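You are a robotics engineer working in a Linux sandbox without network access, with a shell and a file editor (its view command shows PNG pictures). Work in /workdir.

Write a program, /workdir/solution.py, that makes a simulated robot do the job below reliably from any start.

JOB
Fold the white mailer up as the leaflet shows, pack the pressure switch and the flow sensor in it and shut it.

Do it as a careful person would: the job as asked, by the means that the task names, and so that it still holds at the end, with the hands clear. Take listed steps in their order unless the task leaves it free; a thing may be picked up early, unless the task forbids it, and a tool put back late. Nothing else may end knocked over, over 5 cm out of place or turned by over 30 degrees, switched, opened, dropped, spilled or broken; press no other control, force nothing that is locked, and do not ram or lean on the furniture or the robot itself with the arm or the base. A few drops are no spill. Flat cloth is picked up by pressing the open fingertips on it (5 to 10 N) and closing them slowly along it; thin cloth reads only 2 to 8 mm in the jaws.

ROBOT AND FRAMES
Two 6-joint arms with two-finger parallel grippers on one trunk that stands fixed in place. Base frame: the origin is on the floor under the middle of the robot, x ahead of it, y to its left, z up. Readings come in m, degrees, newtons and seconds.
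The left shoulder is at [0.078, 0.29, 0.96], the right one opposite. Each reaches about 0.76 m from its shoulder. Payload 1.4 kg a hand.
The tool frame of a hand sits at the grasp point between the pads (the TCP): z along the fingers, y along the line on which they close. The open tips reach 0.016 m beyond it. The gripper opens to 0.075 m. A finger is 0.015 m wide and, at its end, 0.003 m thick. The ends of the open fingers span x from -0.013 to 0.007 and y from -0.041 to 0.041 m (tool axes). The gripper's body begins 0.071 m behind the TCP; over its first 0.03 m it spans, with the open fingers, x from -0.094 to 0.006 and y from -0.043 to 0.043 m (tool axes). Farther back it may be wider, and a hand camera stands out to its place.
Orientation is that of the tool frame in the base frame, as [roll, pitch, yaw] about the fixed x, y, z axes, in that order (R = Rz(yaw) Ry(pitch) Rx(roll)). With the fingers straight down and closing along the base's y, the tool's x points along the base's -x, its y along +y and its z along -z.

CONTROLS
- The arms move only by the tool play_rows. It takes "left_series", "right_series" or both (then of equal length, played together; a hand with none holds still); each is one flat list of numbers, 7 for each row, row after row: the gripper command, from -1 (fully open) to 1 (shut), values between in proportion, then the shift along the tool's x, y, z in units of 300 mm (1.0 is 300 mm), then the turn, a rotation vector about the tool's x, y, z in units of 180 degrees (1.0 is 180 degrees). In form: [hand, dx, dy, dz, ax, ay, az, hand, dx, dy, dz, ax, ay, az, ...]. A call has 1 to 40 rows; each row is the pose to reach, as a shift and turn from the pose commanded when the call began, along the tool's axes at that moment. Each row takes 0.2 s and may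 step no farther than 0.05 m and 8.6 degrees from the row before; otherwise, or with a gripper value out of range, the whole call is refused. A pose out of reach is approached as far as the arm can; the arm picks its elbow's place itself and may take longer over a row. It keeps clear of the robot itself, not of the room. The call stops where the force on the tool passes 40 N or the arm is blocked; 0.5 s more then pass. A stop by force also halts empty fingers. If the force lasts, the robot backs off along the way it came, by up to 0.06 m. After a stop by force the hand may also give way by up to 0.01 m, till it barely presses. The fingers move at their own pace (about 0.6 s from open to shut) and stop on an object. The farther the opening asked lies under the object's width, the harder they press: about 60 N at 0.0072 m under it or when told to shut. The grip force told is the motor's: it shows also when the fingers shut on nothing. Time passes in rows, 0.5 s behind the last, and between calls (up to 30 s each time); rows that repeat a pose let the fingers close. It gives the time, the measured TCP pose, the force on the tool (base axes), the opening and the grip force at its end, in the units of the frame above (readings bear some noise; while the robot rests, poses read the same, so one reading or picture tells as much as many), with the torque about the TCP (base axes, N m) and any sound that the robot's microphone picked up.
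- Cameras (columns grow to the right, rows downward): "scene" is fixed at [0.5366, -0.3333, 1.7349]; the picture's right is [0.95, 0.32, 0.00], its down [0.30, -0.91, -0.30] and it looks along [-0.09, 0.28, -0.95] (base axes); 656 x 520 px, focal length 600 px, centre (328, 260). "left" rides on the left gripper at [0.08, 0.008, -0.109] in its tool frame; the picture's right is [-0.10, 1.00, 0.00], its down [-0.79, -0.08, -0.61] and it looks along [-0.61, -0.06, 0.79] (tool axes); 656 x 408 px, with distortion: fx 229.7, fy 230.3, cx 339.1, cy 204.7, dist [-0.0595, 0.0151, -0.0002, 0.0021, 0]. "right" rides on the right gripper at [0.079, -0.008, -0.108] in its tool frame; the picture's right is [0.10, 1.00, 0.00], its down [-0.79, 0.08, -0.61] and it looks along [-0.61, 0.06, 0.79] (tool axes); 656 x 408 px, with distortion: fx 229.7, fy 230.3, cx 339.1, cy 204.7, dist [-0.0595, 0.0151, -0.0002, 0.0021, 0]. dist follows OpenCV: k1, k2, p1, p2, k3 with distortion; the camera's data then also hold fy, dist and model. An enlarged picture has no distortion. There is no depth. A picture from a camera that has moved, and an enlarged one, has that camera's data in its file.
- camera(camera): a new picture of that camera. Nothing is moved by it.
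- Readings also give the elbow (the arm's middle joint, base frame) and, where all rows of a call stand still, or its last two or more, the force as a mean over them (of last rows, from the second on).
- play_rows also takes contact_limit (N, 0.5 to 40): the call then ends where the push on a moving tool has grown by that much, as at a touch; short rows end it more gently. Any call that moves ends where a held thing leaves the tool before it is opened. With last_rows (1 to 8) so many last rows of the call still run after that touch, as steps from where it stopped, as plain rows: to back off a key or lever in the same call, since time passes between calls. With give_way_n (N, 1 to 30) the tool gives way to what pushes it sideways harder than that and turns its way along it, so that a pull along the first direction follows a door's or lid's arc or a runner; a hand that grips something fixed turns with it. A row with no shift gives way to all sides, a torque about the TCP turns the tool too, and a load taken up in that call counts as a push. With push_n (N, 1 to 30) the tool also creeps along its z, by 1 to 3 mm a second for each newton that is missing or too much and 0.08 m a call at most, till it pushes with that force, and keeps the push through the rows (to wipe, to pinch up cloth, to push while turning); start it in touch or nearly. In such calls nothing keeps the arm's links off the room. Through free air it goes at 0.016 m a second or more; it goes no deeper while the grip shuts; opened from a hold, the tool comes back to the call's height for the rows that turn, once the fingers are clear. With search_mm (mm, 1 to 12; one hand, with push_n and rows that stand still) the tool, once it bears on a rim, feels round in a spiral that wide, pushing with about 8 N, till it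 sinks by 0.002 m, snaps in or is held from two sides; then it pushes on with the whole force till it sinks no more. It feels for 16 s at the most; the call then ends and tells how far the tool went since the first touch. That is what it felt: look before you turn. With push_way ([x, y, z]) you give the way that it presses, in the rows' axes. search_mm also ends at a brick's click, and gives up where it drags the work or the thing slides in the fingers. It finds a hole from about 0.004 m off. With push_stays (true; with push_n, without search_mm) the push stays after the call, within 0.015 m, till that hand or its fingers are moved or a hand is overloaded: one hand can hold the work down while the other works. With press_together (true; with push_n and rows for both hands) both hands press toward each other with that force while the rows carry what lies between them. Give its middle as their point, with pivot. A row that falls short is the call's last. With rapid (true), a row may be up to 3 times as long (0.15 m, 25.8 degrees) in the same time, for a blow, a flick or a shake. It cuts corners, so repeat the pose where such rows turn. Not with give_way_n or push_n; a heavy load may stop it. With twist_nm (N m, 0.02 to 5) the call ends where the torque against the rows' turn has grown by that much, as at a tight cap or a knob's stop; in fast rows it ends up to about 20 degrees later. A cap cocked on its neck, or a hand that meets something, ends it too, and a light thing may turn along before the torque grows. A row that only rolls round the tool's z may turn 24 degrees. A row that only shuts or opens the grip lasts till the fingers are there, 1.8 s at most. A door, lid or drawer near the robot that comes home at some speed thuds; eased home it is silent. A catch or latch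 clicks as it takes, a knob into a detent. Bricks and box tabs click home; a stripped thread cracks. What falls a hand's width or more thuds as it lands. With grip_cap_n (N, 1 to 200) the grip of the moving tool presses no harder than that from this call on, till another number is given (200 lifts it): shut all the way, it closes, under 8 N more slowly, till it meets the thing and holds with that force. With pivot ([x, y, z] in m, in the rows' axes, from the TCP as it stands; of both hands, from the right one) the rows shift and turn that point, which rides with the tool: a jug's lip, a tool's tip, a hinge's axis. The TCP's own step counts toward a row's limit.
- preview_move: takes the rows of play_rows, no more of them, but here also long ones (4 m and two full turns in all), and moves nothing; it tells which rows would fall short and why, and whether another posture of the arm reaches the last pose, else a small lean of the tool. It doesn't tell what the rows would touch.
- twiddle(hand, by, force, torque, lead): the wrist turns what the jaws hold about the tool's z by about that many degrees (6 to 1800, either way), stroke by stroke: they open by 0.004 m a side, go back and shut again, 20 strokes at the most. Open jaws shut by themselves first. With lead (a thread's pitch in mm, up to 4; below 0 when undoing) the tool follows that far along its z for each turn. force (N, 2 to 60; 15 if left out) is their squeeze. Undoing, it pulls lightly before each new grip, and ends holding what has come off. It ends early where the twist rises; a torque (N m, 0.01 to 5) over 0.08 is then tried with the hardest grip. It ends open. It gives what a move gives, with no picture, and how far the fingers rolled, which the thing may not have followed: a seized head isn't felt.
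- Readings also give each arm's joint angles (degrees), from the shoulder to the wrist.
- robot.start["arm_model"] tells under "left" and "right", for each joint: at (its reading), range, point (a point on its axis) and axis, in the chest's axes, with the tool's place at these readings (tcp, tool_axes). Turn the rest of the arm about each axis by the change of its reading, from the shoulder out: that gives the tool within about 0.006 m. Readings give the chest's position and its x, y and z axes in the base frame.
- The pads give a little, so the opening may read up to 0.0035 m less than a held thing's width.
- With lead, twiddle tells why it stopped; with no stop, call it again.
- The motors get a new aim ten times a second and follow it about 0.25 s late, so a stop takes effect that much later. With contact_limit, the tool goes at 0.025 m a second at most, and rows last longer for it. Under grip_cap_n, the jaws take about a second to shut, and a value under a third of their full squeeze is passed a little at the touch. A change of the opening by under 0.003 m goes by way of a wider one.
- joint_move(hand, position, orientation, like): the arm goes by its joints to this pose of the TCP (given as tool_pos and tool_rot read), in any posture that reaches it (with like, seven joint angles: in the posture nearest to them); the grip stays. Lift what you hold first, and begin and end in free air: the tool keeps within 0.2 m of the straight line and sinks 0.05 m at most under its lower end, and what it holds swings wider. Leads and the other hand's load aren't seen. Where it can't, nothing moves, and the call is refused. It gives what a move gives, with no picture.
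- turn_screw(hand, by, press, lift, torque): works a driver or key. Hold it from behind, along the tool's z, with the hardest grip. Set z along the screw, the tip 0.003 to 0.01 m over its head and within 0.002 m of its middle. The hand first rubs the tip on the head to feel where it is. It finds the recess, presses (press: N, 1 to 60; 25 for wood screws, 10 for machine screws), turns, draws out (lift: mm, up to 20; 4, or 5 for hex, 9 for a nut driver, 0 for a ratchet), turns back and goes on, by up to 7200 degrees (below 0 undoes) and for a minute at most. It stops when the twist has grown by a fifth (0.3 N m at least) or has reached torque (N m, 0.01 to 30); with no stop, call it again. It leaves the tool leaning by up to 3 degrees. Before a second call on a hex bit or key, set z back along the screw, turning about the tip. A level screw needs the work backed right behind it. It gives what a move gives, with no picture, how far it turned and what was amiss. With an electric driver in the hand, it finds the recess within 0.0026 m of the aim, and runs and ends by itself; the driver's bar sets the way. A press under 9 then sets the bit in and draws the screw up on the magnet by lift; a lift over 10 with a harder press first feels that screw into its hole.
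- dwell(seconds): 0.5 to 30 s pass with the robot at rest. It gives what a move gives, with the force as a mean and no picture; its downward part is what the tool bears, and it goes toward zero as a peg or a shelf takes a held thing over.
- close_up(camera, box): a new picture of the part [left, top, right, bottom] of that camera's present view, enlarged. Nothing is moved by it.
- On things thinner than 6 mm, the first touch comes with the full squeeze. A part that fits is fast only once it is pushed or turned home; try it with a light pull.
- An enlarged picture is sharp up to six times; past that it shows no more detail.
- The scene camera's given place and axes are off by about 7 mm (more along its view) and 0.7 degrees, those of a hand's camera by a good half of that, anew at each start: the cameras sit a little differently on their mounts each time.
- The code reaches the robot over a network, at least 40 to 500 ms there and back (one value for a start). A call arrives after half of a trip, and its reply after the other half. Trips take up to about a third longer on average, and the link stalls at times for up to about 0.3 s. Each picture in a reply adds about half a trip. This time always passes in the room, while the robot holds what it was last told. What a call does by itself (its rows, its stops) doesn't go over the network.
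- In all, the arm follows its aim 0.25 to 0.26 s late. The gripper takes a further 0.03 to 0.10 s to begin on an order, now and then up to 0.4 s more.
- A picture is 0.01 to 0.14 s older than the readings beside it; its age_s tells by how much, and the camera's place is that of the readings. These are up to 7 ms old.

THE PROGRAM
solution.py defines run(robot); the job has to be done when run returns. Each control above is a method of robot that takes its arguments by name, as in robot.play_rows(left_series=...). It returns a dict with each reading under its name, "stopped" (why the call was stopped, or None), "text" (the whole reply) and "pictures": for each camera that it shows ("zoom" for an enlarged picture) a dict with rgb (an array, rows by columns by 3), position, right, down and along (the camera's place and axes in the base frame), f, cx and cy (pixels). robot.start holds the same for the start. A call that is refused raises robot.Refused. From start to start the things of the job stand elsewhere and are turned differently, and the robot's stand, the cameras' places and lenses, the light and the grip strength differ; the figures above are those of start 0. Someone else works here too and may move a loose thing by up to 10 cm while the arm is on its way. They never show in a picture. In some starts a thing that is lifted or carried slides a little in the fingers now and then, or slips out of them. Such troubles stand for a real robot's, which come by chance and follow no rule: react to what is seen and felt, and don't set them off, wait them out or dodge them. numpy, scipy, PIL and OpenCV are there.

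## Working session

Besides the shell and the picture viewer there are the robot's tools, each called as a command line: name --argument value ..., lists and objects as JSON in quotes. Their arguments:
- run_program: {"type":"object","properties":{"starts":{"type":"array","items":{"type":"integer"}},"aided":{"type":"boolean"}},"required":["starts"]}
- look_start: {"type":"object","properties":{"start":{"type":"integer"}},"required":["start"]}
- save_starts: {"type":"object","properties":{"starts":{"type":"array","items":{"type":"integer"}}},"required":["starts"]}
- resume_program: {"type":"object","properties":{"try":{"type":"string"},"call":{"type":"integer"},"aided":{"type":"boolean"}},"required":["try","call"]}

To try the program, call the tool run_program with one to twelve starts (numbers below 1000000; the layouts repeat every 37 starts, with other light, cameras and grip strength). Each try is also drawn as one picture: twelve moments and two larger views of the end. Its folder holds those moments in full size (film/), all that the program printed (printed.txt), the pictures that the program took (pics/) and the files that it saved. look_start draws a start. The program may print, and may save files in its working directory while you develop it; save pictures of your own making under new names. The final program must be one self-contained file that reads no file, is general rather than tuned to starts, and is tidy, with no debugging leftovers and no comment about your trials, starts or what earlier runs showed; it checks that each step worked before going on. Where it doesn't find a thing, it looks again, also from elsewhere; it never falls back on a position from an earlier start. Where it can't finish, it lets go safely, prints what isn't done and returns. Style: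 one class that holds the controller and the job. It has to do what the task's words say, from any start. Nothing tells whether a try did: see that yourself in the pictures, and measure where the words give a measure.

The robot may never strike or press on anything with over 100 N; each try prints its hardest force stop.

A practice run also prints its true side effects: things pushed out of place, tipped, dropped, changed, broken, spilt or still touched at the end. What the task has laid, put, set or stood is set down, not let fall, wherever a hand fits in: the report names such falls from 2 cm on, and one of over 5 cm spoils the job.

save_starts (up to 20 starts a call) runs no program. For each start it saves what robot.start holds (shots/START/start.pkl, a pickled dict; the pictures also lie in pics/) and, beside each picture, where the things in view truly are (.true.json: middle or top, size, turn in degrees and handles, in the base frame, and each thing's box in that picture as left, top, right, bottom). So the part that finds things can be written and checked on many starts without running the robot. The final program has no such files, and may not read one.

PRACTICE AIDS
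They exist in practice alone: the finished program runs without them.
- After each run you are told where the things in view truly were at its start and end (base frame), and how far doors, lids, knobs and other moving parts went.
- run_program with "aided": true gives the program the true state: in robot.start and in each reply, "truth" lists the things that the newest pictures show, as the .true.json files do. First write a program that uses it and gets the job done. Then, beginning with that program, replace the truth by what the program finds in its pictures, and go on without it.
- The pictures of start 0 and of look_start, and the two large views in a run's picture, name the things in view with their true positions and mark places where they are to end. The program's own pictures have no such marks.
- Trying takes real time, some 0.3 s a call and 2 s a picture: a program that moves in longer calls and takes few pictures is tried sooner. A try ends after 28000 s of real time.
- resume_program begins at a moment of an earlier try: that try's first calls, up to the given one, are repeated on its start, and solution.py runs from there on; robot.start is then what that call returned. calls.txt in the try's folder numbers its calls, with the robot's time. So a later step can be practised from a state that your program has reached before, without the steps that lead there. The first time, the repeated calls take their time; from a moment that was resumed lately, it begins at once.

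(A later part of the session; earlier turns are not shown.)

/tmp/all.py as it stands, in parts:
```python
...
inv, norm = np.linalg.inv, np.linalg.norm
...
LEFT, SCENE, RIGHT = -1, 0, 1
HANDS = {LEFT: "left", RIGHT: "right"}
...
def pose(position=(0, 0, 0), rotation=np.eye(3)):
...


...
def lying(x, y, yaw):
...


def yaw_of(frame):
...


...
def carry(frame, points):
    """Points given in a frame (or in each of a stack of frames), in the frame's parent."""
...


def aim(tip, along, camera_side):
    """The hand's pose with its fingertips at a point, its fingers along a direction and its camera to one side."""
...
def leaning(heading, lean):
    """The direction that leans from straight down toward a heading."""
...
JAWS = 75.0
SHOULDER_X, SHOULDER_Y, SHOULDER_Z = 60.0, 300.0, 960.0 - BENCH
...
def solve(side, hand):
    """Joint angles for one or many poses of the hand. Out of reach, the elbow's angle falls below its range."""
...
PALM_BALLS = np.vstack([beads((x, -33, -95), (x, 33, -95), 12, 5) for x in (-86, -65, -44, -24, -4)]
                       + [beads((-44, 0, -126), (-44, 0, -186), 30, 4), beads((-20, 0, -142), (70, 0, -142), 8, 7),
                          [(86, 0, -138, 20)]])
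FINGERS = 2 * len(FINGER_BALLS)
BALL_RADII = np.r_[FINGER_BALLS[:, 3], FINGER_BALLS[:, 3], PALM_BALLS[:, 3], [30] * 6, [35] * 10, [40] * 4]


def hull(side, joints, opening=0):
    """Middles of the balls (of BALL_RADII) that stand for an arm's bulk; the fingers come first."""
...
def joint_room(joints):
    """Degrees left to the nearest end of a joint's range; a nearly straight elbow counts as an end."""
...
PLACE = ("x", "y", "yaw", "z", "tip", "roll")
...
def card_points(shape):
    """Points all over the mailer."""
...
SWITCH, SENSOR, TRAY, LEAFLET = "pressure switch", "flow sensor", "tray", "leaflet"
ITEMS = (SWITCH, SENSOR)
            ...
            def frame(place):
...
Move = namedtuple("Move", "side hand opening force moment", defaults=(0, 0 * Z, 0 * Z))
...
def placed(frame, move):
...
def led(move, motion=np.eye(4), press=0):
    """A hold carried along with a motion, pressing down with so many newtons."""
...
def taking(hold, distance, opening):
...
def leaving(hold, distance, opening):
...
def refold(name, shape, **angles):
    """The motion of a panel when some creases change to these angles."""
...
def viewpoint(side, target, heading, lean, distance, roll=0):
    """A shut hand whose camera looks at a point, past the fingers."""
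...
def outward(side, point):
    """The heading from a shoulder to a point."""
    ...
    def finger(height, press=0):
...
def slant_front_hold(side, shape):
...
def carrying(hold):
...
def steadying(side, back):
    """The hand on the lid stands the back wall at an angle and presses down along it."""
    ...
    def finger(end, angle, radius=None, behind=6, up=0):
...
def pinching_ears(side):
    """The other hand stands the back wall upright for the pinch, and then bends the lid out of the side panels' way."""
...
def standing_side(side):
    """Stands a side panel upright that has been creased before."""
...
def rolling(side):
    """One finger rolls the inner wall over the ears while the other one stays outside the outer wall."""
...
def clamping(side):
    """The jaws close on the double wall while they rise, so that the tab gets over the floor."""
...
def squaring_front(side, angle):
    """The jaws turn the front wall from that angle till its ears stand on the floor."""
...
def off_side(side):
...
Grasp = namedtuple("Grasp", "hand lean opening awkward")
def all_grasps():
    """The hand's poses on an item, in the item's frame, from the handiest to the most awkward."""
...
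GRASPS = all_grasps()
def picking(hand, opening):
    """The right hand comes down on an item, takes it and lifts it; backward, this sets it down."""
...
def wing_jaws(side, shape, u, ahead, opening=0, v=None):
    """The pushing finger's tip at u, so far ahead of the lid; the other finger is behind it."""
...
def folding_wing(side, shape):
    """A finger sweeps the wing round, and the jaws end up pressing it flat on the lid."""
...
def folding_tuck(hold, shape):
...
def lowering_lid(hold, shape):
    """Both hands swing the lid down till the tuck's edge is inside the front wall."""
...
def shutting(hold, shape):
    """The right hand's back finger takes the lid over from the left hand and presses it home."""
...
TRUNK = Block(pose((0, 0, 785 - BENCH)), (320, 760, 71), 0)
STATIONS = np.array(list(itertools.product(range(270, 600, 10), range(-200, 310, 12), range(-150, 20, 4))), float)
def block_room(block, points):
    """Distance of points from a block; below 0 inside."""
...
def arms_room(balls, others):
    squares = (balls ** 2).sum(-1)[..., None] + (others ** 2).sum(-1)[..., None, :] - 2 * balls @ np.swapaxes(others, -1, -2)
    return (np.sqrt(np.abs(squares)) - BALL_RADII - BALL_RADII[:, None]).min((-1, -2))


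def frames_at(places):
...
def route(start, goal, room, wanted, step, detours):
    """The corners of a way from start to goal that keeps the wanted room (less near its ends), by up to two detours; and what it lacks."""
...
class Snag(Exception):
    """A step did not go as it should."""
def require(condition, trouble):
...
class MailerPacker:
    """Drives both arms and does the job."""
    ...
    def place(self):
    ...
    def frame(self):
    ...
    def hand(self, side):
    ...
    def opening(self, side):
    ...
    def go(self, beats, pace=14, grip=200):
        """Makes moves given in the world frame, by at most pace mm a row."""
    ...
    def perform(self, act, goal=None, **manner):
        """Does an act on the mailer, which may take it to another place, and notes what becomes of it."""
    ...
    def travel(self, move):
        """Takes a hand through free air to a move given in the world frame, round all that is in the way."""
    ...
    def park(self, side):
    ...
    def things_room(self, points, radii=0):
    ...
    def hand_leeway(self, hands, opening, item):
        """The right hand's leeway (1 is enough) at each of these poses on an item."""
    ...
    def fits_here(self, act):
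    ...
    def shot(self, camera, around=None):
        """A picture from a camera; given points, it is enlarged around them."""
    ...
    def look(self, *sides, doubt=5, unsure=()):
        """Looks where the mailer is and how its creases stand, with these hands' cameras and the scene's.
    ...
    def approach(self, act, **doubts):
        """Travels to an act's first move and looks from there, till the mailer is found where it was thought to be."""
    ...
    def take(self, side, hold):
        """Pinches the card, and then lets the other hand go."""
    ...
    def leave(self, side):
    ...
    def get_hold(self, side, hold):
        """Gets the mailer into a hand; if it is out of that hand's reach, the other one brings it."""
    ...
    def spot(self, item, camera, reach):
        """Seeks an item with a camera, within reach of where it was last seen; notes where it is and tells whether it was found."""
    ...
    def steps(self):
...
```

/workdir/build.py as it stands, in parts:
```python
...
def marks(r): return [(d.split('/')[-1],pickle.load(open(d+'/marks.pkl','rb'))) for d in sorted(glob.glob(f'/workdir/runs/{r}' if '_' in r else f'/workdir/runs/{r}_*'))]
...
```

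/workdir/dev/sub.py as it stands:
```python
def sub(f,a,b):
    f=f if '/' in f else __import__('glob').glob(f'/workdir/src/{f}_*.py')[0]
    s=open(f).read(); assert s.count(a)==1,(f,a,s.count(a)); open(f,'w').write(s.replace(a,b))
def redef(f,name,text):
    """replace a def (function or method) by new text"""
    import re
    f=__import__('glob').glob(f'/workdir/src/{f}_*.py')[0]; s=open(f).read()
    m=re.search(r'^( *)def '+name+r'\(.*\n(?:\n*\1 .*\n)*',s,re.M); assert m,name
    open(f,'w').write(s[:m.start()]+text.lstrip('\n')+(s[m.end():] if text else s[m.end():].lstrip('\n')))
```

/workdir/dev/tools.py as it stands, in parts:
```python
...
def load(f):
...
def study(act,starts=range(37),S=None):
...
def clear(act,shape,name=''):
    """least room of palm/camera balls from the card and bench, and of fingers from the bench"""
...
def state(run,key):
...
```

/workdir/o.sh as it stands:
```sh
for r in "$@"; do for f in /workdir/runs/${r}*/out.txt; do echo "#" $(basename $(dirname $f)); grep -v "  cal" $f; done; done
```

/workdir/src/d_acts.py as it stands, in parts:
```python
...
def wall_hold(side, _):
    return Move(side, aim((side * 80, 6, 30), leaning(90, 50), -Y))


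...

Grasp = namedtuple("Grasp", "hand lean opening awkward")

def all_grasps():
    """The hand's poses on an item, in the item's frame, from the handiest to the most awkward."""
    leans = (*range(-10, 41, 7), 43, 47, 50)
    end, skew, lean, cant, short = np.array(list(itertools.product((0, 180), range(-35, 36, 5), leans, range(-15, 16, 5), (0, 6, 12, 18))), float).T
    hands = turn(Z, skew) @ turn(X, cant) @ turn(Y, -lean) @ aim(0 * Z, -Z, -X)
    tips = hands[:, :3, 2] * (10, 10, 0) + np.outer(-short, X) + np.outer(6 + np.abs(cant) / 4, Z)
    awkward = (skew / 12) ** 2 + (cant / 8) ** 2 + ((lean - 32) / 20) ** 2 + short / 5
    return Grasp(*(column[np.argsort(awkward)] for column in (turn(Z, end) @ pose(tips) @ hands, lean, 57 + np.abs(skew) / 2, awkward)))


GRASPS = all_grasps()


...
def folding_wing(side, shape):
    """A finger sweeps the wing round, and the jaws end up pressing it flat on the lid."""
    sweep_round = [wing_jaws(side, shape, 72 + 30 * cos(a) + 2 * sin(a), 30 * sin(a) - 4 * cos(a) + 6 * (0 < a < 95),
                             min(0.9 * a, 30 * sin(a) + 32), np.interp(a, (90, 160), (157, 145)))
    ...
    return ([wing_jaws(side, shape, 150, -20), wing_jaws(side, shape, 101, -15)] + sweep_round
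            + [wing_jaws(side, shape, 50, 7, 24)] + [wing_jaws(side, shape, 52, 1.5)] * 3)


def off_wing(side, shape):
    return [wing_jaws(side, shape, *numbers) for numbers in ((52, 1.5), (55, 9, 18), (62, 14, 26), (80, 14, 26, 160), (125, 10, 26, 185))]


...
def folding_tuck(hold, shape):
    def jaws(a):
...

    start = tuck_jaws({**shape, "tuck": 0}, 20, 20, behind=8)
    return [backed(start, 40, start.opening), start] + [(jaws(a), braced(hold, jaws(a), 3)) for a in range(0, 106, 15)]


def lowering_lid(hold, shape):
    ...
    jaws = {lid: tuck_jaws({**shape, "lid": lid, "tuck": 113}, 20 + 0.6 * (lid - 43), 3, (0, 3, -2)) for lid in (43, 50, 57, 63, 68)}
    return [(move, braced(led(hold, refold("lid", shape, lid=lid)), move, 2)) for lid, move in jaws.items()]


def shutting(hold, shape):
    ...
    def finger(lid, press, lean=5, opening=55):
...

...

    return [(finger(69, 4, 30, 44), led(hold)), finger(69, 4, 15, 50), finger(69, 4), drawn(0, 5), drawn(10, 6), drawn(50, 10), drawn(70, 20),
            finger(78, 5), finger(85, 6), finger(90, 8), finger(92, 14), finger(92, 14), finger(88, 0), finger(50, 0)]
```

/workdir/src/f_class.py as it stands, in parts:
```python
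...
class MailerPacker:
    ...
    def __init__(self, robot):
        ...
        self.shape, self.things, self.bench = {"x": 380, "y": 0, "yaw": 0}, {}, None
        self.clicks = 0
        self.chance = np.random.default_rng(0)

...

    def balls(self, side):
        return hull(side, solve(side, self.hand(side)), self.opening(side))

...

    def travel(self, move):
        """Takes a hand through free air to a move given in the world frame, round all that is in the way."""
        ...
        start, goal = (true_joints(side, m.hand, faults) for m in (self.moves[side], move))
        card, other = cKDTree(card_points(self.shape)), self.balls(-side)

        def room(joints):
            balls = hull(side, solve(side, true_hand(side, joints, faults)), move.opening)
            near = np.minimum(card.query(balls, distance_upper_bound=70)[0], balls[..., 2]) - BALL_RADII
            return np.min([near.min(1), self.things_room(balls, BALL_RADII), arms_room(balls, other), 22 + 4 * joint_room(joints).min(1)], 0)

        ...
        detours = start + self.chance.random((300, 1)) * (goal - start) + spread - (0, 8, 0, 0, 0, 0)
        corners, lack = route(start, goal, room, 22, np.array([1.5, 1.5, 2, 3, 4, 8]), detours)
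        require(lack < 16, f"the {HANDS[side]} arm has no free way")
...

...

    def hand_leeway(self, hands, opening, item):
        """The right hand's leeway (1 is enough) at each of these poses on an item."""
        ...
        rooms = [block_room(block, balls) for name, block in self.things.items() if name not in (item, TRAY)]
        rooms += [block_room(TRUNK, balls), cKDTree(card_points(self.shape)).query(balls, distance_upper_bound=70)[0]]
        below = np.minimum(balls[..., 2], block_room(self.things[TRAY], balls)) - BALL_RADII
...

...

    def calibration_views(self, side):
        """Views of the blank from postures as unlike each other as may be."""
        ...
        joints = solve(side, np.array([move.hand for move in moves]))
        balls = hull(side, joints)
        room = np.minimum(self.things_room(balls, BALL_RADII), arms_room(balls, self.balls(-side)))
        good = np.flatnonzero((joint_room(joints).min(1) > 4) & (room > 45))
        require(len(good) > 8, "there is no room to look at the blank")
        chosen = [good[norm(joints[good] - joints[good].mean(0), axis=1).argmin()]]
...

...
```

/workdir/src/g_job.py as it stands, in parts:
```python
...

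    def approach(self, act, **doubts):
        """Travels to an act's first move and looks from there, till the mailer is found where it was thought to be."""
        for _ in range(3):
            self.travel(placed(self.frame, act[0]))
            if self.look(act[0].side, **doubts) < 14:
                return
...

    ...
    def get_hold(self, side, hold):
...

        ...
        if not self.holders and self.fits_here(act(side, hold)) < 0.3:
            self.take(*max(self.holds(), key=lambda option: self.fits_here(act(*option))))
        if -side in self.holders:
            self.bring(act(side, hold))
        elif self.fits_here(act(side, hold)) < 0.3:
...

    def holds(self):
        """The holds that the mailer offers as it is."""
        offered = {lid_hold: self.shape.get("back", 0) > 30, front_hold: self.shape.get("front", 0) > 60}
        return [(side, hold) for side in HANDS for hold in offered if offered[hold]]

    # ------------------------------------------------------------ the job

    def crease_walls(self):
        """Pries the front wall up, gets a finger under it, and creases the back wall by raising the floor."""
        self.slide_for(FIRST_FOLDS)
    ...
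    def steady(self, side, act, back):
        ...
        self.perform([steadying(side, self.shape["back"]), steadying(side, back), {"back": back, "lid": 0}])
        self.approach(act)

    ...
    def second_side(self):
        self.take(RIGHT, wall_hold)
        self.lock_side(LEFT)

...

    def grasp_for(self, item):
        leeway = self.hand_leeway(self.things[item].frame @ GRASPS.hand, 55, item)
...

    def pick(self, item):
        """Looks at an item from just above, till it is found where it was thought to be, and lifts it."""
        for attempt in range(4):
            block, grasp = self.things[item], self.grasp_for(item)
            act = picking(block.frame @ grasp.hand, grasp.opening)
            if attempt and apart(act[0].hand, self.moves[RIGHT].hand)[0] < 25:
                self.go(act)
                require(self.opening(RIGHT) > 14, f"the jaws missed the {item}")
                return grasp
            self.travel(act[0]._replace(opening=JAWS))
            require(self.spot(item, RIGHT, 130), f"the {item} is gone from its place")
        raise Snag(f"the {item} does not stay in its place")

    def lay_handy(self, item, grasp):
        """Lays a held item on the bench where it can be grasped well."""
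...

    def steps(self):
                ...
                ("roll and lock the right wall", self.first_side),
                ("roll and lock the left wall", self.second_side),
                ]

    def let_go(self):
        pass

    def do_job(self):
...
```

```bash
cd /workdir; sed -n '/^def play_of/,/^$/p' src/*.py; sed -n '/^def find_block/,/^$/p' src/c_find.py; grep -n "^def \|^[A-Z_]* = " src/b_vis.py src/c_find.py | cut -c1-170; cat dev/dry.py
```

```text
def play_of(shape):
    """How far each crease may stand off the angle that a shape has for it."""
    play = {name: 5 for name in NAMES if abs(shape.get(name, 0)) > 8}
    if "back" in play:
        play["lid"] = 4
    for side in HANDS:
        if shape.get(("inner", side), 0) > 70:
            play.update({"front": 3, "back": 3, ("outer", side): 1.5, ("top", side): 3, ("inner", side): 3})
            play = {name: degrees for name, degrees in play.items() if name not in (("front ear", side), ("back ear", side))}
    return play

def find_block(view, thing, near, reach, foot=3.0):
    """The block of a thing's size, lying on its back or side at about that height, that fits a patch of its colour best."""
    length, width, height = BLOCKS[thing]
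    found = []
    for outline in patches(view, thing):
        middle = ground(view, (outline.min(0) + outline.max(0))[None] / 2, foot + height / 2)[0]
        scale = norm(middle - view.pose[:3, 3]) / view.lens[0]
        if norm(middle[:2] - near[:2]) > reach or not 0.8 * width < scale * np.ptp(outline, axis=0).max() < 2.5 * length:
            continue
        support = (outline @ COMPASS.T).max(0) + 0.5
        for size in [(length, width, height)] + [(length, height, width)] * (thing != TRAY):
            def frame(place):
                return pose((foot + place[3]) * Z) @ lying(*place[:3])

src/b_vis.py:10:def camera_pose(picture):
src/b_vis.py:15:def make_view(picture, camera, balls):
src/b_vis.py:23:def pixels(view, points):
src/b_vis.py:35:def sample(image, at, outside=np.nan):
src/b_vis.py:39:def in_sight(view, points):
src/b_vis.py:48:def visible_edges(view, shape):
src/b_vis.py:85:def edge_peaks(view, edges, offsets):
src/b_vis.py:99:def matches(views, shape, slack=2.0):
src/b_vis.py:107:def best_change(peaks, offsets, slopes, so_far, tries, blurs, creases):
src/b_vis.py:136:def fit(views, shape, spread):
src/b_vis.py:175:def play_of(shape):
src/c_find.py:6:DIRECTIONS = 16
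src/c_find.py:9:def sweep(view, outline, places, yaws, slack, bonus=None):
src/c_find.py:32:def grid(centre, reach, step):
src/c_find.py:37:def find_mailer(view, shape, spread, reach):
src/c_find.py:54:def fit_blank(shot):
src/c_find.py:62:SHEET_CORNERS = np.array([(-210, 0, 2), (210, 0, 2), (210, 150, 262), (-210, 150, 262)], float)
src/c_find.py:65:def find_leaflet(view, mailer):
src/c_find.py:89:ITEMS = (SWITCH, SENSOR)
src/c_find.py:90:BLOCKS = {SWITCH: (54, 30.5, 20.5), SENSOR: (48, 27, 19.5), TRAY: (190, 125, 10)}
src/c_find.py:91:CORNERS = np.array(list(itertools.product((-0.5, 0.5), (-0.5, 0.5), (0, 1))))
src/c_find.py:92:COMPASS = np.column_stack([cos(np.arange(0, 360, 10)), sin(np.arange(0, 360, 10))])
src/c_find.py:95:def patches(view, thing):
src/c_find.py:113:def ground(view, at, height):
src/c_find.py:121:def find_block(view, thing, near, reach, foot=3.0):
"""dry.py LAST starts... : kinematics only"""
exec(open('/workdir/dev/tools.py').read())
import traceback
def dry(s,last,verbose=False):
    W=world(s); log=[]
    class Fake:
        class Refused(Exception): pass
        start=pickle.load(open(f'/workdir/shots/{s}/start.pkl','rb')); t=0; n=0
        def __init__(f): f.r={k:v for k,v in f.start.items() if k!='pictures'}; f.r.update(stopped=None,text='')
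        def play_rows(f,**k):
            for side,h in HANDS.items():
                if h+'_series' in k:
                    R=np.reshape(k[h+'_series'],(-1,7)); assert len(R)<=40; r=R[-1]; T=read_pose(f.r,side)@pose(-TIP*Z)@nudge(np.r_[r[1:4]*300,r[4:]*180])
                    f.r.update({h+'_tool_pos':(T[:3,3]+BENCH*Z)/1e3,h+'_tool_rot':Rotation.from_matrix(T[:3,:3]).as_euler('xyz',degrees=True),h+'_opening':max((1-r[0])/2*.075,p.thick()/1e3)})
            f.t+=len(R)*.2+.8; f.n+=1; return dict(f.r,heard='click')
        def dwell(f,seconds): f.t+=seconds; return dict(f.r)
    p=MailerPacker(Fake()); p.looks=0; p.W=W; p.log=log; p.thick=lambda:2
    def survey():
        p.shape,p.things,p.bench=W.shape,W.things,W.bench
        for side in HANDS: p.park(side)
    def look(*a,**k): p.looks+=len(a)+1; return 0
    p.survey=survey; p.look=look; real=p.station; go=p.go; where=lambda:'/'.join([f.name for f in traceback.extract_stack() if hasattr(MailerPacker,f.name)][:-1])
    def station(*a,**k):
        r=real(*a,**k); t='%.1f@%.0f,%.0f,%.0f'%(r[1],*r[0]); t in log or log.append(t); return r
    def spygo(*a,**k):
        go(*a,**k); d=arms_room(p.balls(-1),p.balls(1))
        if d<3: log.append(f'ARMS{d:.0f}:'+where())
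    p.station=station; p.go=spygo; sl=p.slide; p.slide=lambda g:(log.append('s'),sl(g))
    def spyroute(*a):
        r=ROUTE(*a)
        if r[1]>6: log.append('lack%.0f:'%r[1]+where())
        return r
    globals()['route']=spyroute
    if os.path.exists('/workdir/dev/dry2.py'): exec(open('/workdir/dev/dry2.py').read(),{**globals(),'p':p,'s':s})
    t=time.process_time()
    try:
        for i,(w,st) in enumerate(p.steps()[:last+1]): st(); log.append(f'|{i}')
    except Snag as e: log.append(f'SNAG {e} {[f.name for f in traceback.extract_tb(e.__traceback__)][1:-1]}')
    print(s,*log[1:],f't={p.robot.t:.0f} n={p.robot.n} pics={p.looks} cpu={time.process_time()-t:.0f}',flush=True)
    return p
ROUTE=route
def job(s): dry(s,int(sys.argv[1]))
if __name__=='__main__' and len(sys.argv)>1:
    from multiprocessing import Pool
    Pool(2).map(job,[int(a) for a in sys.argv[2:]] or range(37),1)
```

```bash
cd /workdir; cat > /tmp/e.py <<'E'
exec(open('dev/sub.py').read())
redef('d','stowing','''
def stowing(u, grasp=Grasp(*(column[0] for column in GRASPS)), width=32):
    """The right hand sets an item down in the mailer, lengthwise from front to back; one that hangs askew turns flat in the jaws."""
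    def jaws(height, opening=0, press=0):
        return Move(RIGHT, aim((u, 8 - 0.8 * grasp.short, height), leaning(90, np.clip(grasp.lean, 30, 42 - grasp.short / 2)), -Y), opening, -press * Z)

    return ([led(jaws(105), pose(-15 * Y)), jaws(80), jaws(18), jaws(9), jaws(9, 0, 4), jaws(9, 0, 4), jaws(9, 0, 1)]
            + [jaws(9, width + 10)] * 3 + [led(jaws(95, width + 10), pose(-5 * Y))])
''')
sub('d','Grasp = namedtuple("Grasp", "hand lean opening awkward")','Grasp = namedtuple("Grasp", "hand lean short opening awkward")')
sub('d','@ hands, lean, 57','@ hands, lean, short, 57')
sub('d','hands[:, :3, 2] * (10, 10, 0) + np.outer(-short, X) + np.outer(6 +','hands[:, :3, 2] * (10, 10, 0) + np.outer(-short, X) + np.outer(4 +')
sub('d','''def off_wing(side, shape):''','''def wing_hold(side, shape):
    return wing_jaws(side, shape, 52, 1.5)


def tilting_lid(shape):
    """Both hands bring the lid forward till the roots of its wings are between the side walls."""
    return [beat for lid in (10, 27, 44) for beat in ({"lid": lid}, tuple(wing_hold(side, {**shape, "lid": lid}) for side in HANDS))]


def off_wing(side, shape):''')
sub('d','[wing_jaws(side, shape, 52, 1.5)] * 3)','[wing_hold(side, shape)] * 3 + [{("wing", side): 172}])')
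sub('d','(125, 10, 26, 185))]','(125, 10, 26, 185))] + [{("wing", side): 95}]')
sub('d','for a in range(0, 106, 15)]','for a in range(0, 106, 15)] + [{"tuck": 108}]')
sub('d','for lid, move in jaws.items()]','for lid, move in jaws.items()] + [{"lid": 68}]')
sub('d','finger(88, 0), finger(50, 0)]','finger(88, 0), finger(50, 0),\n            {"lid": 90, "tuck": 92, ("wing", LEFT): 92, ("wing", RIGHT): 92}]')
redef('f','station','''
    def station(self, act, places=STATIONS):
        """The best place for the mailer in an act, and the act's leeway there."""
        goals, least, cramp = self.leeway(act, places)
        best = np.argmin(cramp + norm((goals - self.place) * (1, 1, 2), axis=1) / 1500)
        return goals[best], least[best]
''')
sub('f','def hand_leeway(self, hands, opening, item):','def hand_leeway(self, hands, opening, item, mind_mailer):')
sub('f','''rooms += [block_room(TRUNK, balls), cKDTree(card_points(self.shape)).query(balls, distance_upper_bound=70)[0]]''',
 '''rooms += [block_room(TRUNK, balls)] + mind_mailer * [cKDTree(card_points(self.shape)).query(balls, distance_upper_bound=70)[0]]''')
sub('f','def travel(self, move):','def travel(self, move, berth=22):')
sub('f','22 + 4 * joint_room(joints).min(1)','berth + 4 * joint_room(joints).min(1)')
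sub('f','route(start, goal, room, 22,','route(start, goal, room, berth,')
redef('g','grasp_for','''
    def seek(self, item):
        """Finds an item with the scene camera or else, from a few places, with the hands' cameras."""
        if self.spot(item, SCENE, 500):
            return
        last = self.things.get(item, self.things[TRAY]).frame[:3, 3]
        for side, target in itertools.product((RIGHT, LEFT), (last, (last + self.frame[:3, 3]) / 2, self.frame[:3, 3])):
            with contextlib.suppress(Snag):
                self.travel(self.vantage(side, target))
            found = self.spot(item, side, 500) or self.spot(item, SCENE, 500)
            self.park(side)
            if found:
                return
        raise Snag(f"the {item} was not found")

    def grasp_for(self, item, mind_mailer=True):
        leeway = self.hand_leeway(self.things[item].frame @ GRASPS.hand, 55, item, mind_mailer)
        best = np.argmin(GRASPS.awkward + 30 * np.maximum(0.7 - leeway, 0) ** 2)
        require(leeway[best] > 0, f"the {item} cannot be grasped where it lies")
        return Grasp(*(column[best] for column in GRASPS))

    def clear_way(self, items):
        """Puts the mailer where it can be packed and is out of the way of the hand that fetches the items."""
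        fetching = [picking(self.things[item].frame @ self.grasp_for(item, False).hand, JAWS)[:3] for item in items]
        balls = hull(RIGHT, solve(RIGHT, np.array([move.hand for act in fetching for move in act])), JAWS)
        low = cKDTree(balls[balls[..., 2] - BALL_RADII < 215][:, :2])

        def room(places):
            return low.query(carry(frames_at(places), (0, 12, 0))[:, :2])[0]

        act = [{}] + [beat for u in BAYS for beat in stowing(u)]
        if room(self.place[None])[0] < 135 or self.fits_here(act) < 0.6:
            if not self.holders:
                self.take_any()
            self.carry_for(act, STATIONS[room(STATIONS) > 150])
        for side in HANDS:
            self.leave(side)
        self.park(LEFT)
''')
redef('g','pick','''
    def pick(self, item):
        """Makes sure from close by that an item is still in its place, and lifts it."""
        block, grasp = self.things[item], self.grasp_for(item)
        self.travel(picking(block.frame @ grasp.hand, JAWS)[0])
        require(self.spot(item, RIGHT, 130), f"the {item} is gone from its place")
        along, across, _ = carry(inv(block.frame), self.things[item].frame[:3, 3])
        require(np.hypot(along, across) < 22, f"the {item} has been moved")
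        self.go(picking(block.frame @ pose((0.2 * along, 0.8 * across, 0)) @ grasp.hand, grasp.opening))
        require(self.opening(RIGHT) > 14, f"the jaws missed the {item}")
        return grasp
''')
redef('g','lay_handy','''
    def pack_next(self):
        """Packs the nearer of the items that are not in the mailer yet."""
        items = [item for item in ITEMS if item not in self.packed]
        self.park(LEFT)
        for item in items:
            self.seek(item)
        self.clear_way(items)
        item = min(items, key=lambda item: norm(self.things[item].frame[:2, 3] - (SHOULDER_X, -SHOULDER_Y)))
        act = stowing(BAYS[len(self.packed)], self.pick(item), self.opening(RIGHT))
        self.approach(act, berth=45)
        require(self.opening(RIGHT) > 14, f"the {item} has slipped out of the jaws")
        self.perform(act[:2])
        self.perform(act[2:], grip=7)
        self.packed.append(item)
        del self.things[item]

    def fold_wing(self, side, then=()):
        self.bring(folding_wing(side, self.shape) + list(then))
        self.approach(folding_wing(side, self.shape))
        self.holders.add(side)
        self.perform(folding_wing(side, self.shape))
        require(3.5 < self.opening(side) < 10, "the wing did not fold over")

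    def fold_wings(self):
        self.get_hold(LEFT, wall_hold)
        self.fold_wing(RIGHT)
        self.leave(LEFT)
        self.fold_wing(LEFT, tilting_lid(self.shape) + off_wing(RIGHT, {**self.shape, "lid": 44}))
        self.perform(tilting_lid(self.shape))
        self.holders.remove(RIGHT)
        self.perform(off_wing(RIGHT, self.shape))

    def shut_lid(self):
        def acts():
            hold, lowered = self.hold(LEFT), {**self.shape, "lid": 68}
            return folding_tuck(hold, self.shape), lowering_lid(hold, self.shape), shutting(led(hold, refold("lid", self.shape, lid=68)), lowered)

        self.bring(sum(acts(), []))
        self.approach(sum(acts(), []))
        for act in acts():
            self.perform(act)
        self.holders.remove(LEFT)
        self.look(*HANDS)
''')
redef('g','bring','''
    def take_any(self):
        self.take(*max(self.holds(), key=lambda option: self.fits_here(taking(option[1](option[0], self.shape), 75, 38))))

    def carry_for(self, act, places=STATIONS):
        """The holding hand takes the mailer to where there is most room for an act."""
        (side,) = self.holders
        goal, leeway = self.station(carrying(self.hold(side)) + act, places)
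        require(leeway > -0.4, "there is no room to work")
        self.park(-side)
        self.perform(carrying(self.hold(side)), goal)

    def bring(self, act):
        if self.fits_here([{}, self.hold(*self.holders)] + act) < 1.2:
            self.carry_for(act)
''')
sub('g','self.take(*max(self.holds(), key=lambda option: self.fits_here(act(*option))))','self.take_any()')
redef('g','holds','''
    def holds(self):
        """The holds that the mailer offers as it is."""
        def offered(side):
            return {lid_hold: self.shape.get("back", 0) > 30 and not self.shape.get(("wing", side)), front_hold: self.shape.get("front", 0) > 60,
                    wall_hold: self.shape.get(("inner", side), 0) > 80}

        return [(side, hold) for side in HANDS for hold, there in offered(side).items() if there]
''')
sub('g','def approach(self, act, **doubts):','def approach(self, act, berth=22, **doubts):')
sub('g','''            self.travel(placed(self.frame, act[0]))
            if self.look''','''            self.travel(placed(self.frame, act[0]), berth)
            if self.look''')
sub('d','GRASPS = all_grasps()','GRASPS = all_grasps()\nBAYS = (-26, 26)')
sub('f','self.clicks = 0','self.clicks, self.packed = 0, []')
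sub('f','''    def calibration_views(self, side):''','''    def vantage(self, side, target):
        """A steep view of a point from a place that the hand can well get to."""
        moves = [viewpoint(side, target, outward(side, target) + heading, lean, distance)
                 for lean, distance, heading in itertools.product(range(15, 70, 10), (380, 460, 560), (0, -25, 25))]
        return moves[np.argmax(np.minimum(self.view_leeway(side, moves), 1))]

    def view_leeway(self, side, moves):
        joints = solve(side, np.array([move.hand for move in moves]))
        balls = hull(side, joints)
        room = np.minimum(self.things_room(balls, BALL_RADII), arms_room(balls, self.balls(-side)))
        return np.min([joint_room(joints).min(1) / 4, room / 45, (joints[:, 1] + 45) / 10], 0)

    def calibration_views(self, side):''')
sub('f','''        balls = hull(side, joints)
        room = np.minimum(self.things_room(balls, BALL_RADII), arms_room(balls, self.balls(-side)))
        good = np.flatnonzero((joint_room(joints).min(1) > 4) & (room > 45))
''','''        good = np.flatnonzero(self.view_leeway(side, moves) > 1)
''')
sub('g','''self.second_side),
''','''self.second_side),
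                ("pack the first item", self.pack_next),
                ("pack the second item", self.pack_next),
                ("fold the lid's wings in", self.fold_wings),
                ("shut the lid", self.shut_lid),
''')
E
python3 /tmp/e.py
cat > x.py <<'E'
p.packed=[]; p.clicks=0
for i,(w,s) in list(enumerate(MailerPacker.steps(p)))[10:]:
    say('==',i,w,p.reading['time_s']); s()
E
python3 build.py x.py 089:190; sh o.sh 091_start21 | head -20
```

```text
# 091_start21
   ! 17 left hand ou row 10 (row 10: the arm would meet the robot's body; short b
32 <module>: L(-116 247 188)+51-4+26 o0.0 F1 R(11 -18 127)-34-158+671 o0.0 F2 box(0, 0, 0, 0) SNAG a place is out of reach
== end t=58 cpu=29
```

resume_program --try "089_start3" --call 190 --aided true

```text
start 3: the program ran to its end; ended at 427 s after 5 calls; force stops 0; side effects: mailer right side is still touched; mailer right inner is still touched; picture: runs/092_start3/film.png
truly, at the start (base frame, m): white mailer middle [0.473, -0.019, 0.741], turned 45.0 degrees; pressure switch middle [0.598, -0.169, 0.754], turned 173.0 degrees; white mailer inside top [0.47, -0.017, 0.743], turned 45.0 degrees; flow sensor middle [0.579, -0.257, 0.754], turned 163.0 degrees; mailer leaflet middle [0.592, 0.355, 0.873], turned -39.0 degrees; white mailer right lid wing middle [0.426, 0.156, 0.741], turned to 0.0 degrees (shut 90.0, open 0.0); white mailer tuck flap middle [0.31, 0.142, 0.741], turned to -0.0 degrees (shut 90.0, open 0.0); white mailer lid middle [0.362, 0.091, 0.741], turned to -0.0 degrees (shut 90.0, open 0.0); white mailer right back ear middle [0.49, 0.108, 0.741], turned to 0.0 degrees (shut 90.0, open 0.0)
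truly, at the end (base frame, m): white mailer middle [0.401, -0.044, 0.742], turned -86.0 degrees; pressure switch middle [0.598, -0.169, 0.754], turned 173.0 degrees; flow sensor middle [0.579, -0.257, 0.754], turned 163.0 degrees; white mailer right inner wall middle [0.406, -0.12, 0.771], turned to 100.2 degrees (shut 90.0, open 0.0); white mailer right outer wall middle [0.406, -0.127, 0.769], turned to 89.7 degrees (shut 90.0, open 0.0); white mailer right wall top middle [0.406, -0.124, 0.797], turned to 80.2 degrees (shut 90.0, open 0.0); white mailer left front ear middle [0.366, 0.038, 0.769], turned to 81.6 degrees (shut 90.0, open 0.0); white mailer right front ear middle [0.376, -0.125, 0.768], turned to 89.4 degrees (shut 90.0, open 0.0); white mailer right back ear middle [0.435, -0.122, 0.768], turned to 89.5 degrees (shut 90.0, open 0.0); white mailer left outer wall middle [0.395, 0.063, 0.757], turned to 33.3 degrees (shut 90.0, open 0.0); white mailer left back ear middle [0.425, 0.04, 0.768], turned to 83.9 degrees (shut 90.0, open 0.0); white mailer left wall top middle [0.393, 0.088, 0.775], turned to 14.2 degrees (shut 90.0, open 0.0); white mailer left inner wall middle [0.392, 0.108, 0.797], turned to 1.3 degrees (shut 90.0, open 0.0); white mailer front wall middle [0.349, -0.047, 0.769], turned to 88.4 degrees (shut 90.0, open 0.0); white mailer right lid wing middle [0.464, -0.132, 0.847], turned to -0.1 degrees (shut 90.0, open 0.0); white mailer left lid wing middle [0.453, 0.052, 0.847], turned to 0.0 degrees (shut 90.0, open 0.0)
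truly, parts that move: white mailer right lid wing turns from 90 (shut) to 0 (open) degrees: 0 at the start, -0.1 to 0 on the way, -0.1 at the end; white mailer tuck flap turns from 90 (shut) to 0 (open) degrees: -0 at the start, -0 to -0 on the way, -0 at the end; white mailer lid turns from 90 (shut) to 0 (open) degrees: -0 at the start, -0 to -0 on the way, -0 at the end; white mailer right back ear turns from 90 (shut) to 0 (open) degrees: 0 at the start, 0 to 90 on the way, 89.5 at the end; white mailer right inner wall turns from 90 (shut) to 0 (open) degrees: 48.3 at the start, 48.3 to 107.3 on the way, 100.2 at the end; white mailer right wall top turns from 90 (shut) to 0 (open) degrees: 99 at the start, 72.9 to 99 on the way, 80.2 at the end; white mailer right outer wall turns from 90 (shut) to 0 (open) degrees: 90.2 at the start, 89.6 to 90.4 on the way, 89.7 at the end; white mailer left outer wall turns from 90 (shut) to 0 (open) degrees: 46.4 at the start, 33.3 to 46.4 on the way, 33.3 at the end
```

```bash
cd /workdir; sh o.sh 092
```

```text
# 092_start3
== 10 roll and lock the left wall 419.3
193 approach: box(1, 1, 0, 0) LOOK 0.86/395 front~92(88) beL~98(90) outL~50(46) topL~5(14) inL~5(1) feR~84(89) beR~86
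194 take: R(80 6 30)+1-1+1 o8.6 F2 box(0, 1, 0, 0) back?
   ! 195 left hand ou row 6 (row 6: the arm would meet the other arm; short by 0.0
195 <module>: L(-80 -9 33)+0+0+0 o32.2 F3 R(80 5 31)+0+0+0 o8.6 F3 box(-1, 1, 1, 0) feL=82 beL=84 outL=33 back? SNAG an arm could not follow
== end t=427 cpu=1
```

```bash
cd /workdir; ls runs/092_start3 runs/092_start3/film; tail -c 900 runs/092_start3/calls.txt; grep -o "would meet[^)]*)" runs/092_start3/*.txt runs/089_start3/*.txt| head; cat > /tmp/s.py <<'E'
exec(open('dev/tools.py').read())
def rep(n,A,B):
    D=norm(A[:,None]-B,axis=2)-BALL_RADII-BALL_RADII[:,None]; i,j=np.unravel_index(D.argmin(),D.shape)
    F=FINGERS; P=F+len(PALM_BALLS)
    print(n,'%.0f'%D.min(),i,j,'fing %.0f palm %.0f arm %.0f'%(D[:F,:F].min(),D[F:P,F:P].min(),D[P:,P:].min()))
print(FINGERS,FINGERS+len(PALM_BALLS))
for r in ('088','089','092'):
  M=pickle.load(open(glob.glob(f'runs/{r}*/marks.pkl')[0],'rb'))
  for k in M:
    if isinstance(k,str):
        p=state(r,k); 
        if arms_room(p.balls(-1),p.balls(1))<60: rep(r+k,p.balls(-1),p.balls(1))
p=state('092','c194'); m=placed(p.frame,leaving(p.hold(-1),75,32)[-1]); rep('leave',hull(-1,solve(-1,m.hand),32),p.balls(1))
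rep('orders',*[hull(s,solve(s,p.orders[s]),10) for s in HANDS]); print([p.faults[s][:6] for s in HANDS])
E
python3 /tmp/s.py
```

```text
runs/092_start3:
calls.txt
film
film.png
looks.pkl
marks.pkl
out.txt
pics
printed.txt
solution.py

runs/092_start3/film:
00_404s.png
01_404s.png
02_404s.png
03_427s.png
04_427s.png
05_427s.png
06_427s.png
07_427s.png
08_427s.png
09_427s.png
10_427s.png
11_427s.png
154 347.6 s play_rows
155 352.1 s play_rows
156 355.4 s play_rows
157 355.6 s camera
158 355.9 s close_up
159 357.2 s play_rows
160 360.1 s play_rows
161 360.3 s camera
162 360.7 s close_up
163 367.6 s play_rows
164 368.7 s play_rows
165 371.2 s play_rows
166 374.0 s play_rows
167 374.2 s camera
168 374.5 s close_up
169 379.2 s play_rows
170 380.5 s play_rows
171 381.8 s play_rows
172 384.6 s play_rows
173 391.6 s play_rows
174 393.5 s play_rows
175 394.7 s play_rows
176 397.2 s play_rows
177 397.4 s camera
178 397.8 s close_up
179 402.6 s play_rows
180 404.4 s play_rows
181 406.6 s play_rows
182 409.6 s play_rows
183 410.7 s play_rows
184 411.9 s play_rows
185 413.0 s play_rows
186 414.1 s play_rows
187 416.6 s play_rows
188 418.7 s play_rows
189 418.9 s camera
190 419.3 s close_up
191 420.8 s play_rows
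192 421.0 s camera
193 421.3 s close_up
194 424.8 s play_rows
195 427.0 s play_rows
26 63
088c169 30 31 23 fing 56 palm 35 arm 38
088c170 24 65 65 fing 58 palm 41 arm 24
088c171 25 65 65 fing 59 palm 42 arm 25
088c172 51 65 23 fing 116 palm 86 arm 83
088c181 46 65 65 fing 89 palm 74 arm 46
088c182 32 65 65 fing 97 palm 71 arm 32
088c183 22 65 64 fing 94 palm 66 arm 22
088c184 33 65 65 fing 100 palm 73 arm 33
089c182 23 65 65 fing 94 palm 67 arm 23
089c183 23 65 65 fing 94 palm 67 arm 23
089c184 22 65 65 fing 94 palm 67 arm 22
089c185 22 65 65 fing 94 palm 67 arm 22
089c186 22 65 65 fing 94 palm 67 arm 22
089c187 24 65 65 fing 94 palm 67 arm 24
089c188 36 65 35 fing 106 palm 86 arm 55
089c190 36 65 35 fing 106 palm 86 arm 55
089c193 33 65 30 fing 101 palm 84 arm 56
089c194 23 65 65 fing 97 palm 72 arm 23
089c195 35 65 65 fing 91 palm 84 arm 35
089c196 35 65 65 fing 91 palm 84 arm 35
089c202 34 65 65 fing 84 palm 73 arm 34
089c203 18 65 65 fing 92 palm 69 arm 18
089c204 17 65 65 fing 91 palm 69 arm 17
089c205 18 65 65 fing 91 palm 69 arm 18
089c206 18 65 65 fing 91 palm 69 arm 18
089c207 18 65 65 fing 91 palm 69 arm 18
089c208 16 65 65 fing 91 palm 68 arm 16
089c209 46 65 65 fing 100 palm 86 arm 46
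089c211 46 65 65 fing 100 palm 86 arm 46
092c193 43 65 30 fing 102 palm 85 arm 70
092c194 29 65 65 fing 97 palm 73 arm 29
leave 26 65 65 fing 93 palm 81 arm 26
orders 23 65 65 fing 83 palm 63 arm 23
[array([-0.2, -0.1,  0.2,  0.7, -1. ,  2.5]), array([-0.3,  0. , -0.2,  2.2, -0.9,  0.2])]
```

```bash
cd /workdir; cat > /tmp/e.py <<'E'
exec(open('dev/sub.py').read())
sub('e','''    return (np.sqrt(np.abs(squares)) - BALL_RADII - BALL_RADII[:, None]).min((-1, -2))''','''    return (np.sqrt(np.abs(squares)) - SHY_RADII - SHY_RADII[:, None]).min((-1, -2))''')
sub('a','''[35] * 10, [40] * 4]
''','''[35] * 10, [40] * 4]
SHY_RADII = np.r_[BALL_RADII[:-20], [40] * 20]  # The robot keeps its wrists farther from each other than from the room.
''')
E
python3 /tmp/e.py; cat > /tmp/s.py <<'E'
exec(open('dev/tools.py').read())
for k in ('c183','c184','c186','c194','c203','c205'):
    p=state('089',k); print(k,'%.0f'%arms_room(*[hull(s,solve(s,p.orders[s]),10) for s in HANDS]),end='; ')
p=state('089','c190'); ear=p.hold(LEFT); box={k:v for k,v in p.shape.items() if k not in PLACE}; print(ear.hand.round(2))
for lean,v,h in ((50,6,30),(30,6,30),(15,-15,30),(60,-10,35),(65,-20,42)):
    W=Move(RIGHT,aim((80,v,h),leaning(90,lean),-Y)); print(lean,v); clear(taking(W,75,38),box)
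    study([box,ear]+taking(W,75,38)+leaving(ear,75,32),[3,17]); study([box,W]+standing_side(LEFT)+rolling(LEFT)+clamping(LEFT)+off_side(LEFT),[3,17])
print('first'); study([box,ear]+standing_side(RIGHT)+rolling(RIGHT)+clamping(RIGHT)+off_side(RIGHT),[3,17,25])
sh={**box,'front':75,('outer',1):50,('top',1):5,('inner',1):5}
study([sh,steadying(RIGHT,84)]+pinching_ears(LEFT)+taking(slant_front_hold(RIGHT,sh),75,38)+squaring_front(RIGHT,75)+leaving(slant_front_hold(RIGHT,box),75,32),[3,17,25])
E
python3 /tmp/s.py
```

```text
c183 -12; c184 -12; c186 -12; c194 -4; c203 -12; c205 -12; [[  0.   -1.   -0.  -79.6]
 [ -0.8  -0.    0.6   4.7]
 [ -0.6  -0.   -0.8  16.1]
 [  0.    0.    0.    1. ]]
50 6
 card 26@1 bench 33@1 fingers 33@1
3:3.1/339@560,40,-94  17:2.8/212@450,184,-82
3:3.4/372@590,40,-62  17:3.3/248@470,172,-74
30 6
 card 16@1 bench 87@1 fingers 36@1
3:2.5/180@560,40,-82  17:2.2/132@450,184,-66
3:2.4/110@550,16,-74  17:2.0/98@470,172,-74
15 -15
 card 5@1 bench 111@1 fingers 36@1
3:3.1/392@520,40,-86  17:2.6/105@440,160,-82
3:2.4/210@480,28,-82  17:2.0/66@440,160,-78
60 -10
 card 34@1 bench 10@1 fingers 36@1
3:4.4/526@540,52,-90  17:3.7/227@450,196,-70
3:4.5/329@440,-20,-94  17:3.3/233@470,172,-74
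65 -20
 card 46@1 bench 2@1 fingers 42@1
3:5.1/534@540,52,-86  17:4.2/288@460,196,-62
3:4.4/285@510,16,-78  17:3.3/229@470,172,-74
first
3:2.6/496@590,28,-114  17:2.2/310@480,172,-70  25:2.4/342@500,148,-66
3:2.6/152@530,64,-110  17:2.0/35@440,172,-102  25:2.5/44@470,148,-102
```

```bash
cd /workdir; cat > /tmp/e.py <<'E'
exec(open('dev/sub.py').read())
sub('d','aim((side * 80, 6, 30), leaning(90, 50), -Y)','aim((side * 80, 0, 32), leaning(90, 55), -Y)')
sub('g','''        if -side in self.holders:
            self.bring(act(side, hold))''','''        if -side in self.holders:
            self.bring(act(side, hold) + leaving(self.hold(-side), 75, 32))''')
sub('g','self.take(RIGHT, wall_hold)','self.get_hold(RIGHT, wall_hold)')
E
python3 /tmp/e.py; python3 build.py x.py 089:190
```

```text
(no output)
```

resume_program --try "089_start3" --call 190 --aided true

```text
start 3: the program ran to its end; ended at 479 s after 28 calls; force stops 0; side effects: flow sensor is still touched; picture: runs/093_start3/film.png
truly, at the start (base frame, m): white mailer middle [0.473, -0.019, 0.741], turned 45.0 degrees; pressure switch middle [0.598, -0.169, 0.754], turned 173.0 degrees; white mailer inside top [0.47, -0.017, 0.743], turned 45.0 degrees; flow sensor middle [0.579, -0.257, 0.754], turned 163.0 degrees; mailer leaflet middle [0.592, 0.355, 0.873], turned -39.0 degrees; white mailer right lid wing middle [0.426, 0.156, 0.741], turned to 0.0 degrees (shut 90.0, open 0.0); white mailer tuck flap middle [0.31, 0.142, 0.741], turned to -0.0 degrees (shut 90.0, open 0.0); white mailer lid middle [0.362, 0.091, 0.741], turned to -0.0 degrees (shut 90.0, open 0.0); white mailer right back ear middle [0.49, 0.108, 0.741], turned to 0.0 degrees (shut 90.0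, open 0.0)
truly, at the end (base frame, m): white mailer middle [0.454, -0.003, 0.741], turned -97.0 degrees; pressure switch middle [0.598, -0.17, 0.754], turned 173.0 degrees; white mailer inside top [0.458, -0.003, 0.743], turned -97.0 degrees; flow sensor middle [0.578, -0.255, 0.792], turned 163.0 degrees; calibration tray middle [0.59, -0.214, 0.746], turned 169.0 degrees; white mailer right lid wing middle [0.501, -0.101, 0.847], turned to -0.1 degrees (shut 90.0, open 0.0); white mailer right back ear middle [0.474, -0.086, 0.768], turned to 89.4 degrees (shut 90.0, open 0.0); white mailer right outer wall middle [0.444, -0.086, 0.769], turned to 89.6 degrees (shut 90.0, open 0.0); white mailer right wall top middle [0.445, -0.082, 0.797], turned to 79.9 degrees (shut 90.0, open 0.0); white mailer right inner wall middle [0.445, -0.079, 0.771], turned to 99.2 degrees (shut 90.0, open 0.0); white mailer back wall middle [0.506, -0.009, 0.769], turned to 89.6 degrees (shut 90.0, open 0.0); white mailer lid middle [0.512, -0.01, 0.846], turned to -6.3 degrees (shut 90.0, open 0.0); white mailer tuck flap middle [0.52, -0.011, 0.919], turned to 0.3 degrees (shut 90.0, open 0.0); white mailer front wall middle [0.402, 0.004, 0.769], turned to 88.0 degrees (shut 90.0, open 0.0); white mailer left back ear middle [0.493, 0.073, 0.768], turned to 89.4 degrees (shut 90.0, open 0.0); white mailer left lid wing middle [0.523, 0.082, 0.847], turned to 0.0 degrees (shut 90.0, open 0.0)
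truly, parts that move: white mailer right lid wing turns from 90 (shut) to 0 (open) degrees: 0 at the start, -0.1 to 0 on the way, -0.1 at the end; white mailer tuck flap turns from 90 (shut) to 0 (open) degrees: -0 at the start, -0 to 0.3 on the way, 0.3 at the end; white mailer lid turns from 90 (shut) to 0 (open) degrees: -0 at the start, -6.3 to -0 on the way, -6.3 at the end; white mailer right back ear turns from 90 (shut) to 0 (open) degrees: 0 at the start, 0 to 89.6 on the way, 89.4 at the end; white mailer left outer wall turns from 90 (shut) to 0 (open) degrees: 46.4 at the start, 33.2 to 90 on the way, 89.5 at the end; white mailer left front ear turns from 90 (shut) to 0 (open) degrees: 90.7 at the start, 81.5 to 90.7 on the way, 89.4 at the end; white mailer left back ear turns from 90 (shut) to 0 (open) degrees: 90.5 at the start, 83.9 to 90.5 on the way, 89.4 at the end; white mailer left wall top turns from 90 (shut) to 0 (open) degrees: 14.3 at the start, 14.2 to 98.4 on the way, 80.9 at the end
```

```bash
cd /workdir; sh o.sh 093
```

```text
# 093_start3
== 10 roll and lock the left wall 419.3
   station 450,-8,-98 2.4 from 396,-46,-87
192 carry_for: L(-80 5 16)-3-3+0 o2.2 F2 box(-1, -3, 1, 0)
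195 approach: box(1, -2, 0, 0) LOOK 0.83/463 beL~100(90) topL~5(14) inL~5(1) feR~84(89) beR~86
196 take: R(80 0 32)+1-1+1 o8.6 F3 box(0, -2, 0, 0)
197 leave: L(-77 -40 75)+1+0-1 o32.2 F3 feL=82 beL=84 outL=33
198 lock_side: R(80 0 32)+0-2-2 o8.6 F7
201 approach: box(2, 0, 0, 0) LOOK 0.89/605 outL~37(33) topL~5(14) inL~5(1) feR~84(90) beR~86(90)
202 lock_side: L(-73 -3 29)+1+1+3 o29.5 F5 box(3, 2, 0, 0) feL=90 beL=90 outL=90 topL=98 inL=49 back?
203 lock_side: L(-80 -3 33)-1-6-5 o8.4 F20 box(2, 0, 0, 0) topL=72 inL=109 back?
   ! 204 heard click
204 lock_side: L(-80 -3 33)-0-5-5 o9.4 F17 topL=81 inL=99 back?
205 lock_side: L(-80 -3 33)-0-0-1 o9.4 F2 back?
206 lock_side: L(-80 -33 90)+1-0-1 o30.2 F3 back?
== 11 pack the first item 458.1
212 leave: R(82 -58 75)-1+1-1 o31.7 F3
218 <module>: L(-357 -256 190)-3+1-1 o0.0 F1 R(238 161 53)-0-1-4 o26.9 F2 SNAG the right arm has no free way
== end t=479 cpu=10
```

```bash
cd /workdir; cat > /tmp/e.py <<'E'
exec(open('dev/sub.py').read())
sub('f','def travel(self, move, berth=22):','def travel(self, move):')
sub('f','berth + 4 * joint_room(joints).min(1)','22 + 4 * joint_room(joints).min(1)')
sub('f','route(start, goal, room, berth,','route(start, goal, room, 22,')
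sub('f','''        card, other = cKDTree(card_points(self.shape)), self.balls(-side)
''','''        card, other, radii = cKDTree(card_points(self.shape)), self.balls(-side), BALL_RADII.copy()
        radii[0] += 38 * self.laden(side)
''')
sub('f','''balls[..., 2]) - BALL_RADII
            return np.min([near.min(1), self.things_room(balls, BALL_RADII),''','''balls[..., 2]) - radii
            return np.min([near.min(1), self.things_room(balls, radii),''')
sub('f','''    def balls(self, side):''','''    def laden(self, side):
        """Whether a hand has one of the items in its jaws."""
        return self.moves[side].opening == 0 and self.opening(side) > 14

    def balls(self, side):''')
sub('g','def approach(self, act, berth=22, **doubts):','def approach(self, act, **doubts):')
sub('g','act[0]), berth)','act[0]))')
sub('g','self.approach(act, berth=45)','self.approach(act)')
sub('g','require(self.opening(RIGHT) > 14, f"the jaws','require(self.laden(RIGHT), f"the jaws')
sub('g','require(self.opening(RIGHT) > 14, f"the {item} has','require(self.laden(RIGHT), f"the {item} has')
E
python3 /tmp/e.py; cat > x.py <<'E'
for i,(w,s) in list(enumerate(MailerPacker.steps(p)))[11:]:
    say('==',i,w,p.reading['time_s']); s()
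    if i in (11,12):
        p.shot(RIGHT)
        for k in p.packed:
            t=p.D['items'][k]; E=inv(p.frame)@p.D['W']@lying(t['centre'][0]*1e3,t['centre'][1]*1e3,t['yaw']); say(k,E[:2,3].round(),round(yaw_of(E)),t['centre'][2],t['tilt'])
E
python3 build.py x.py 093:206
```

```text
(no output)
```

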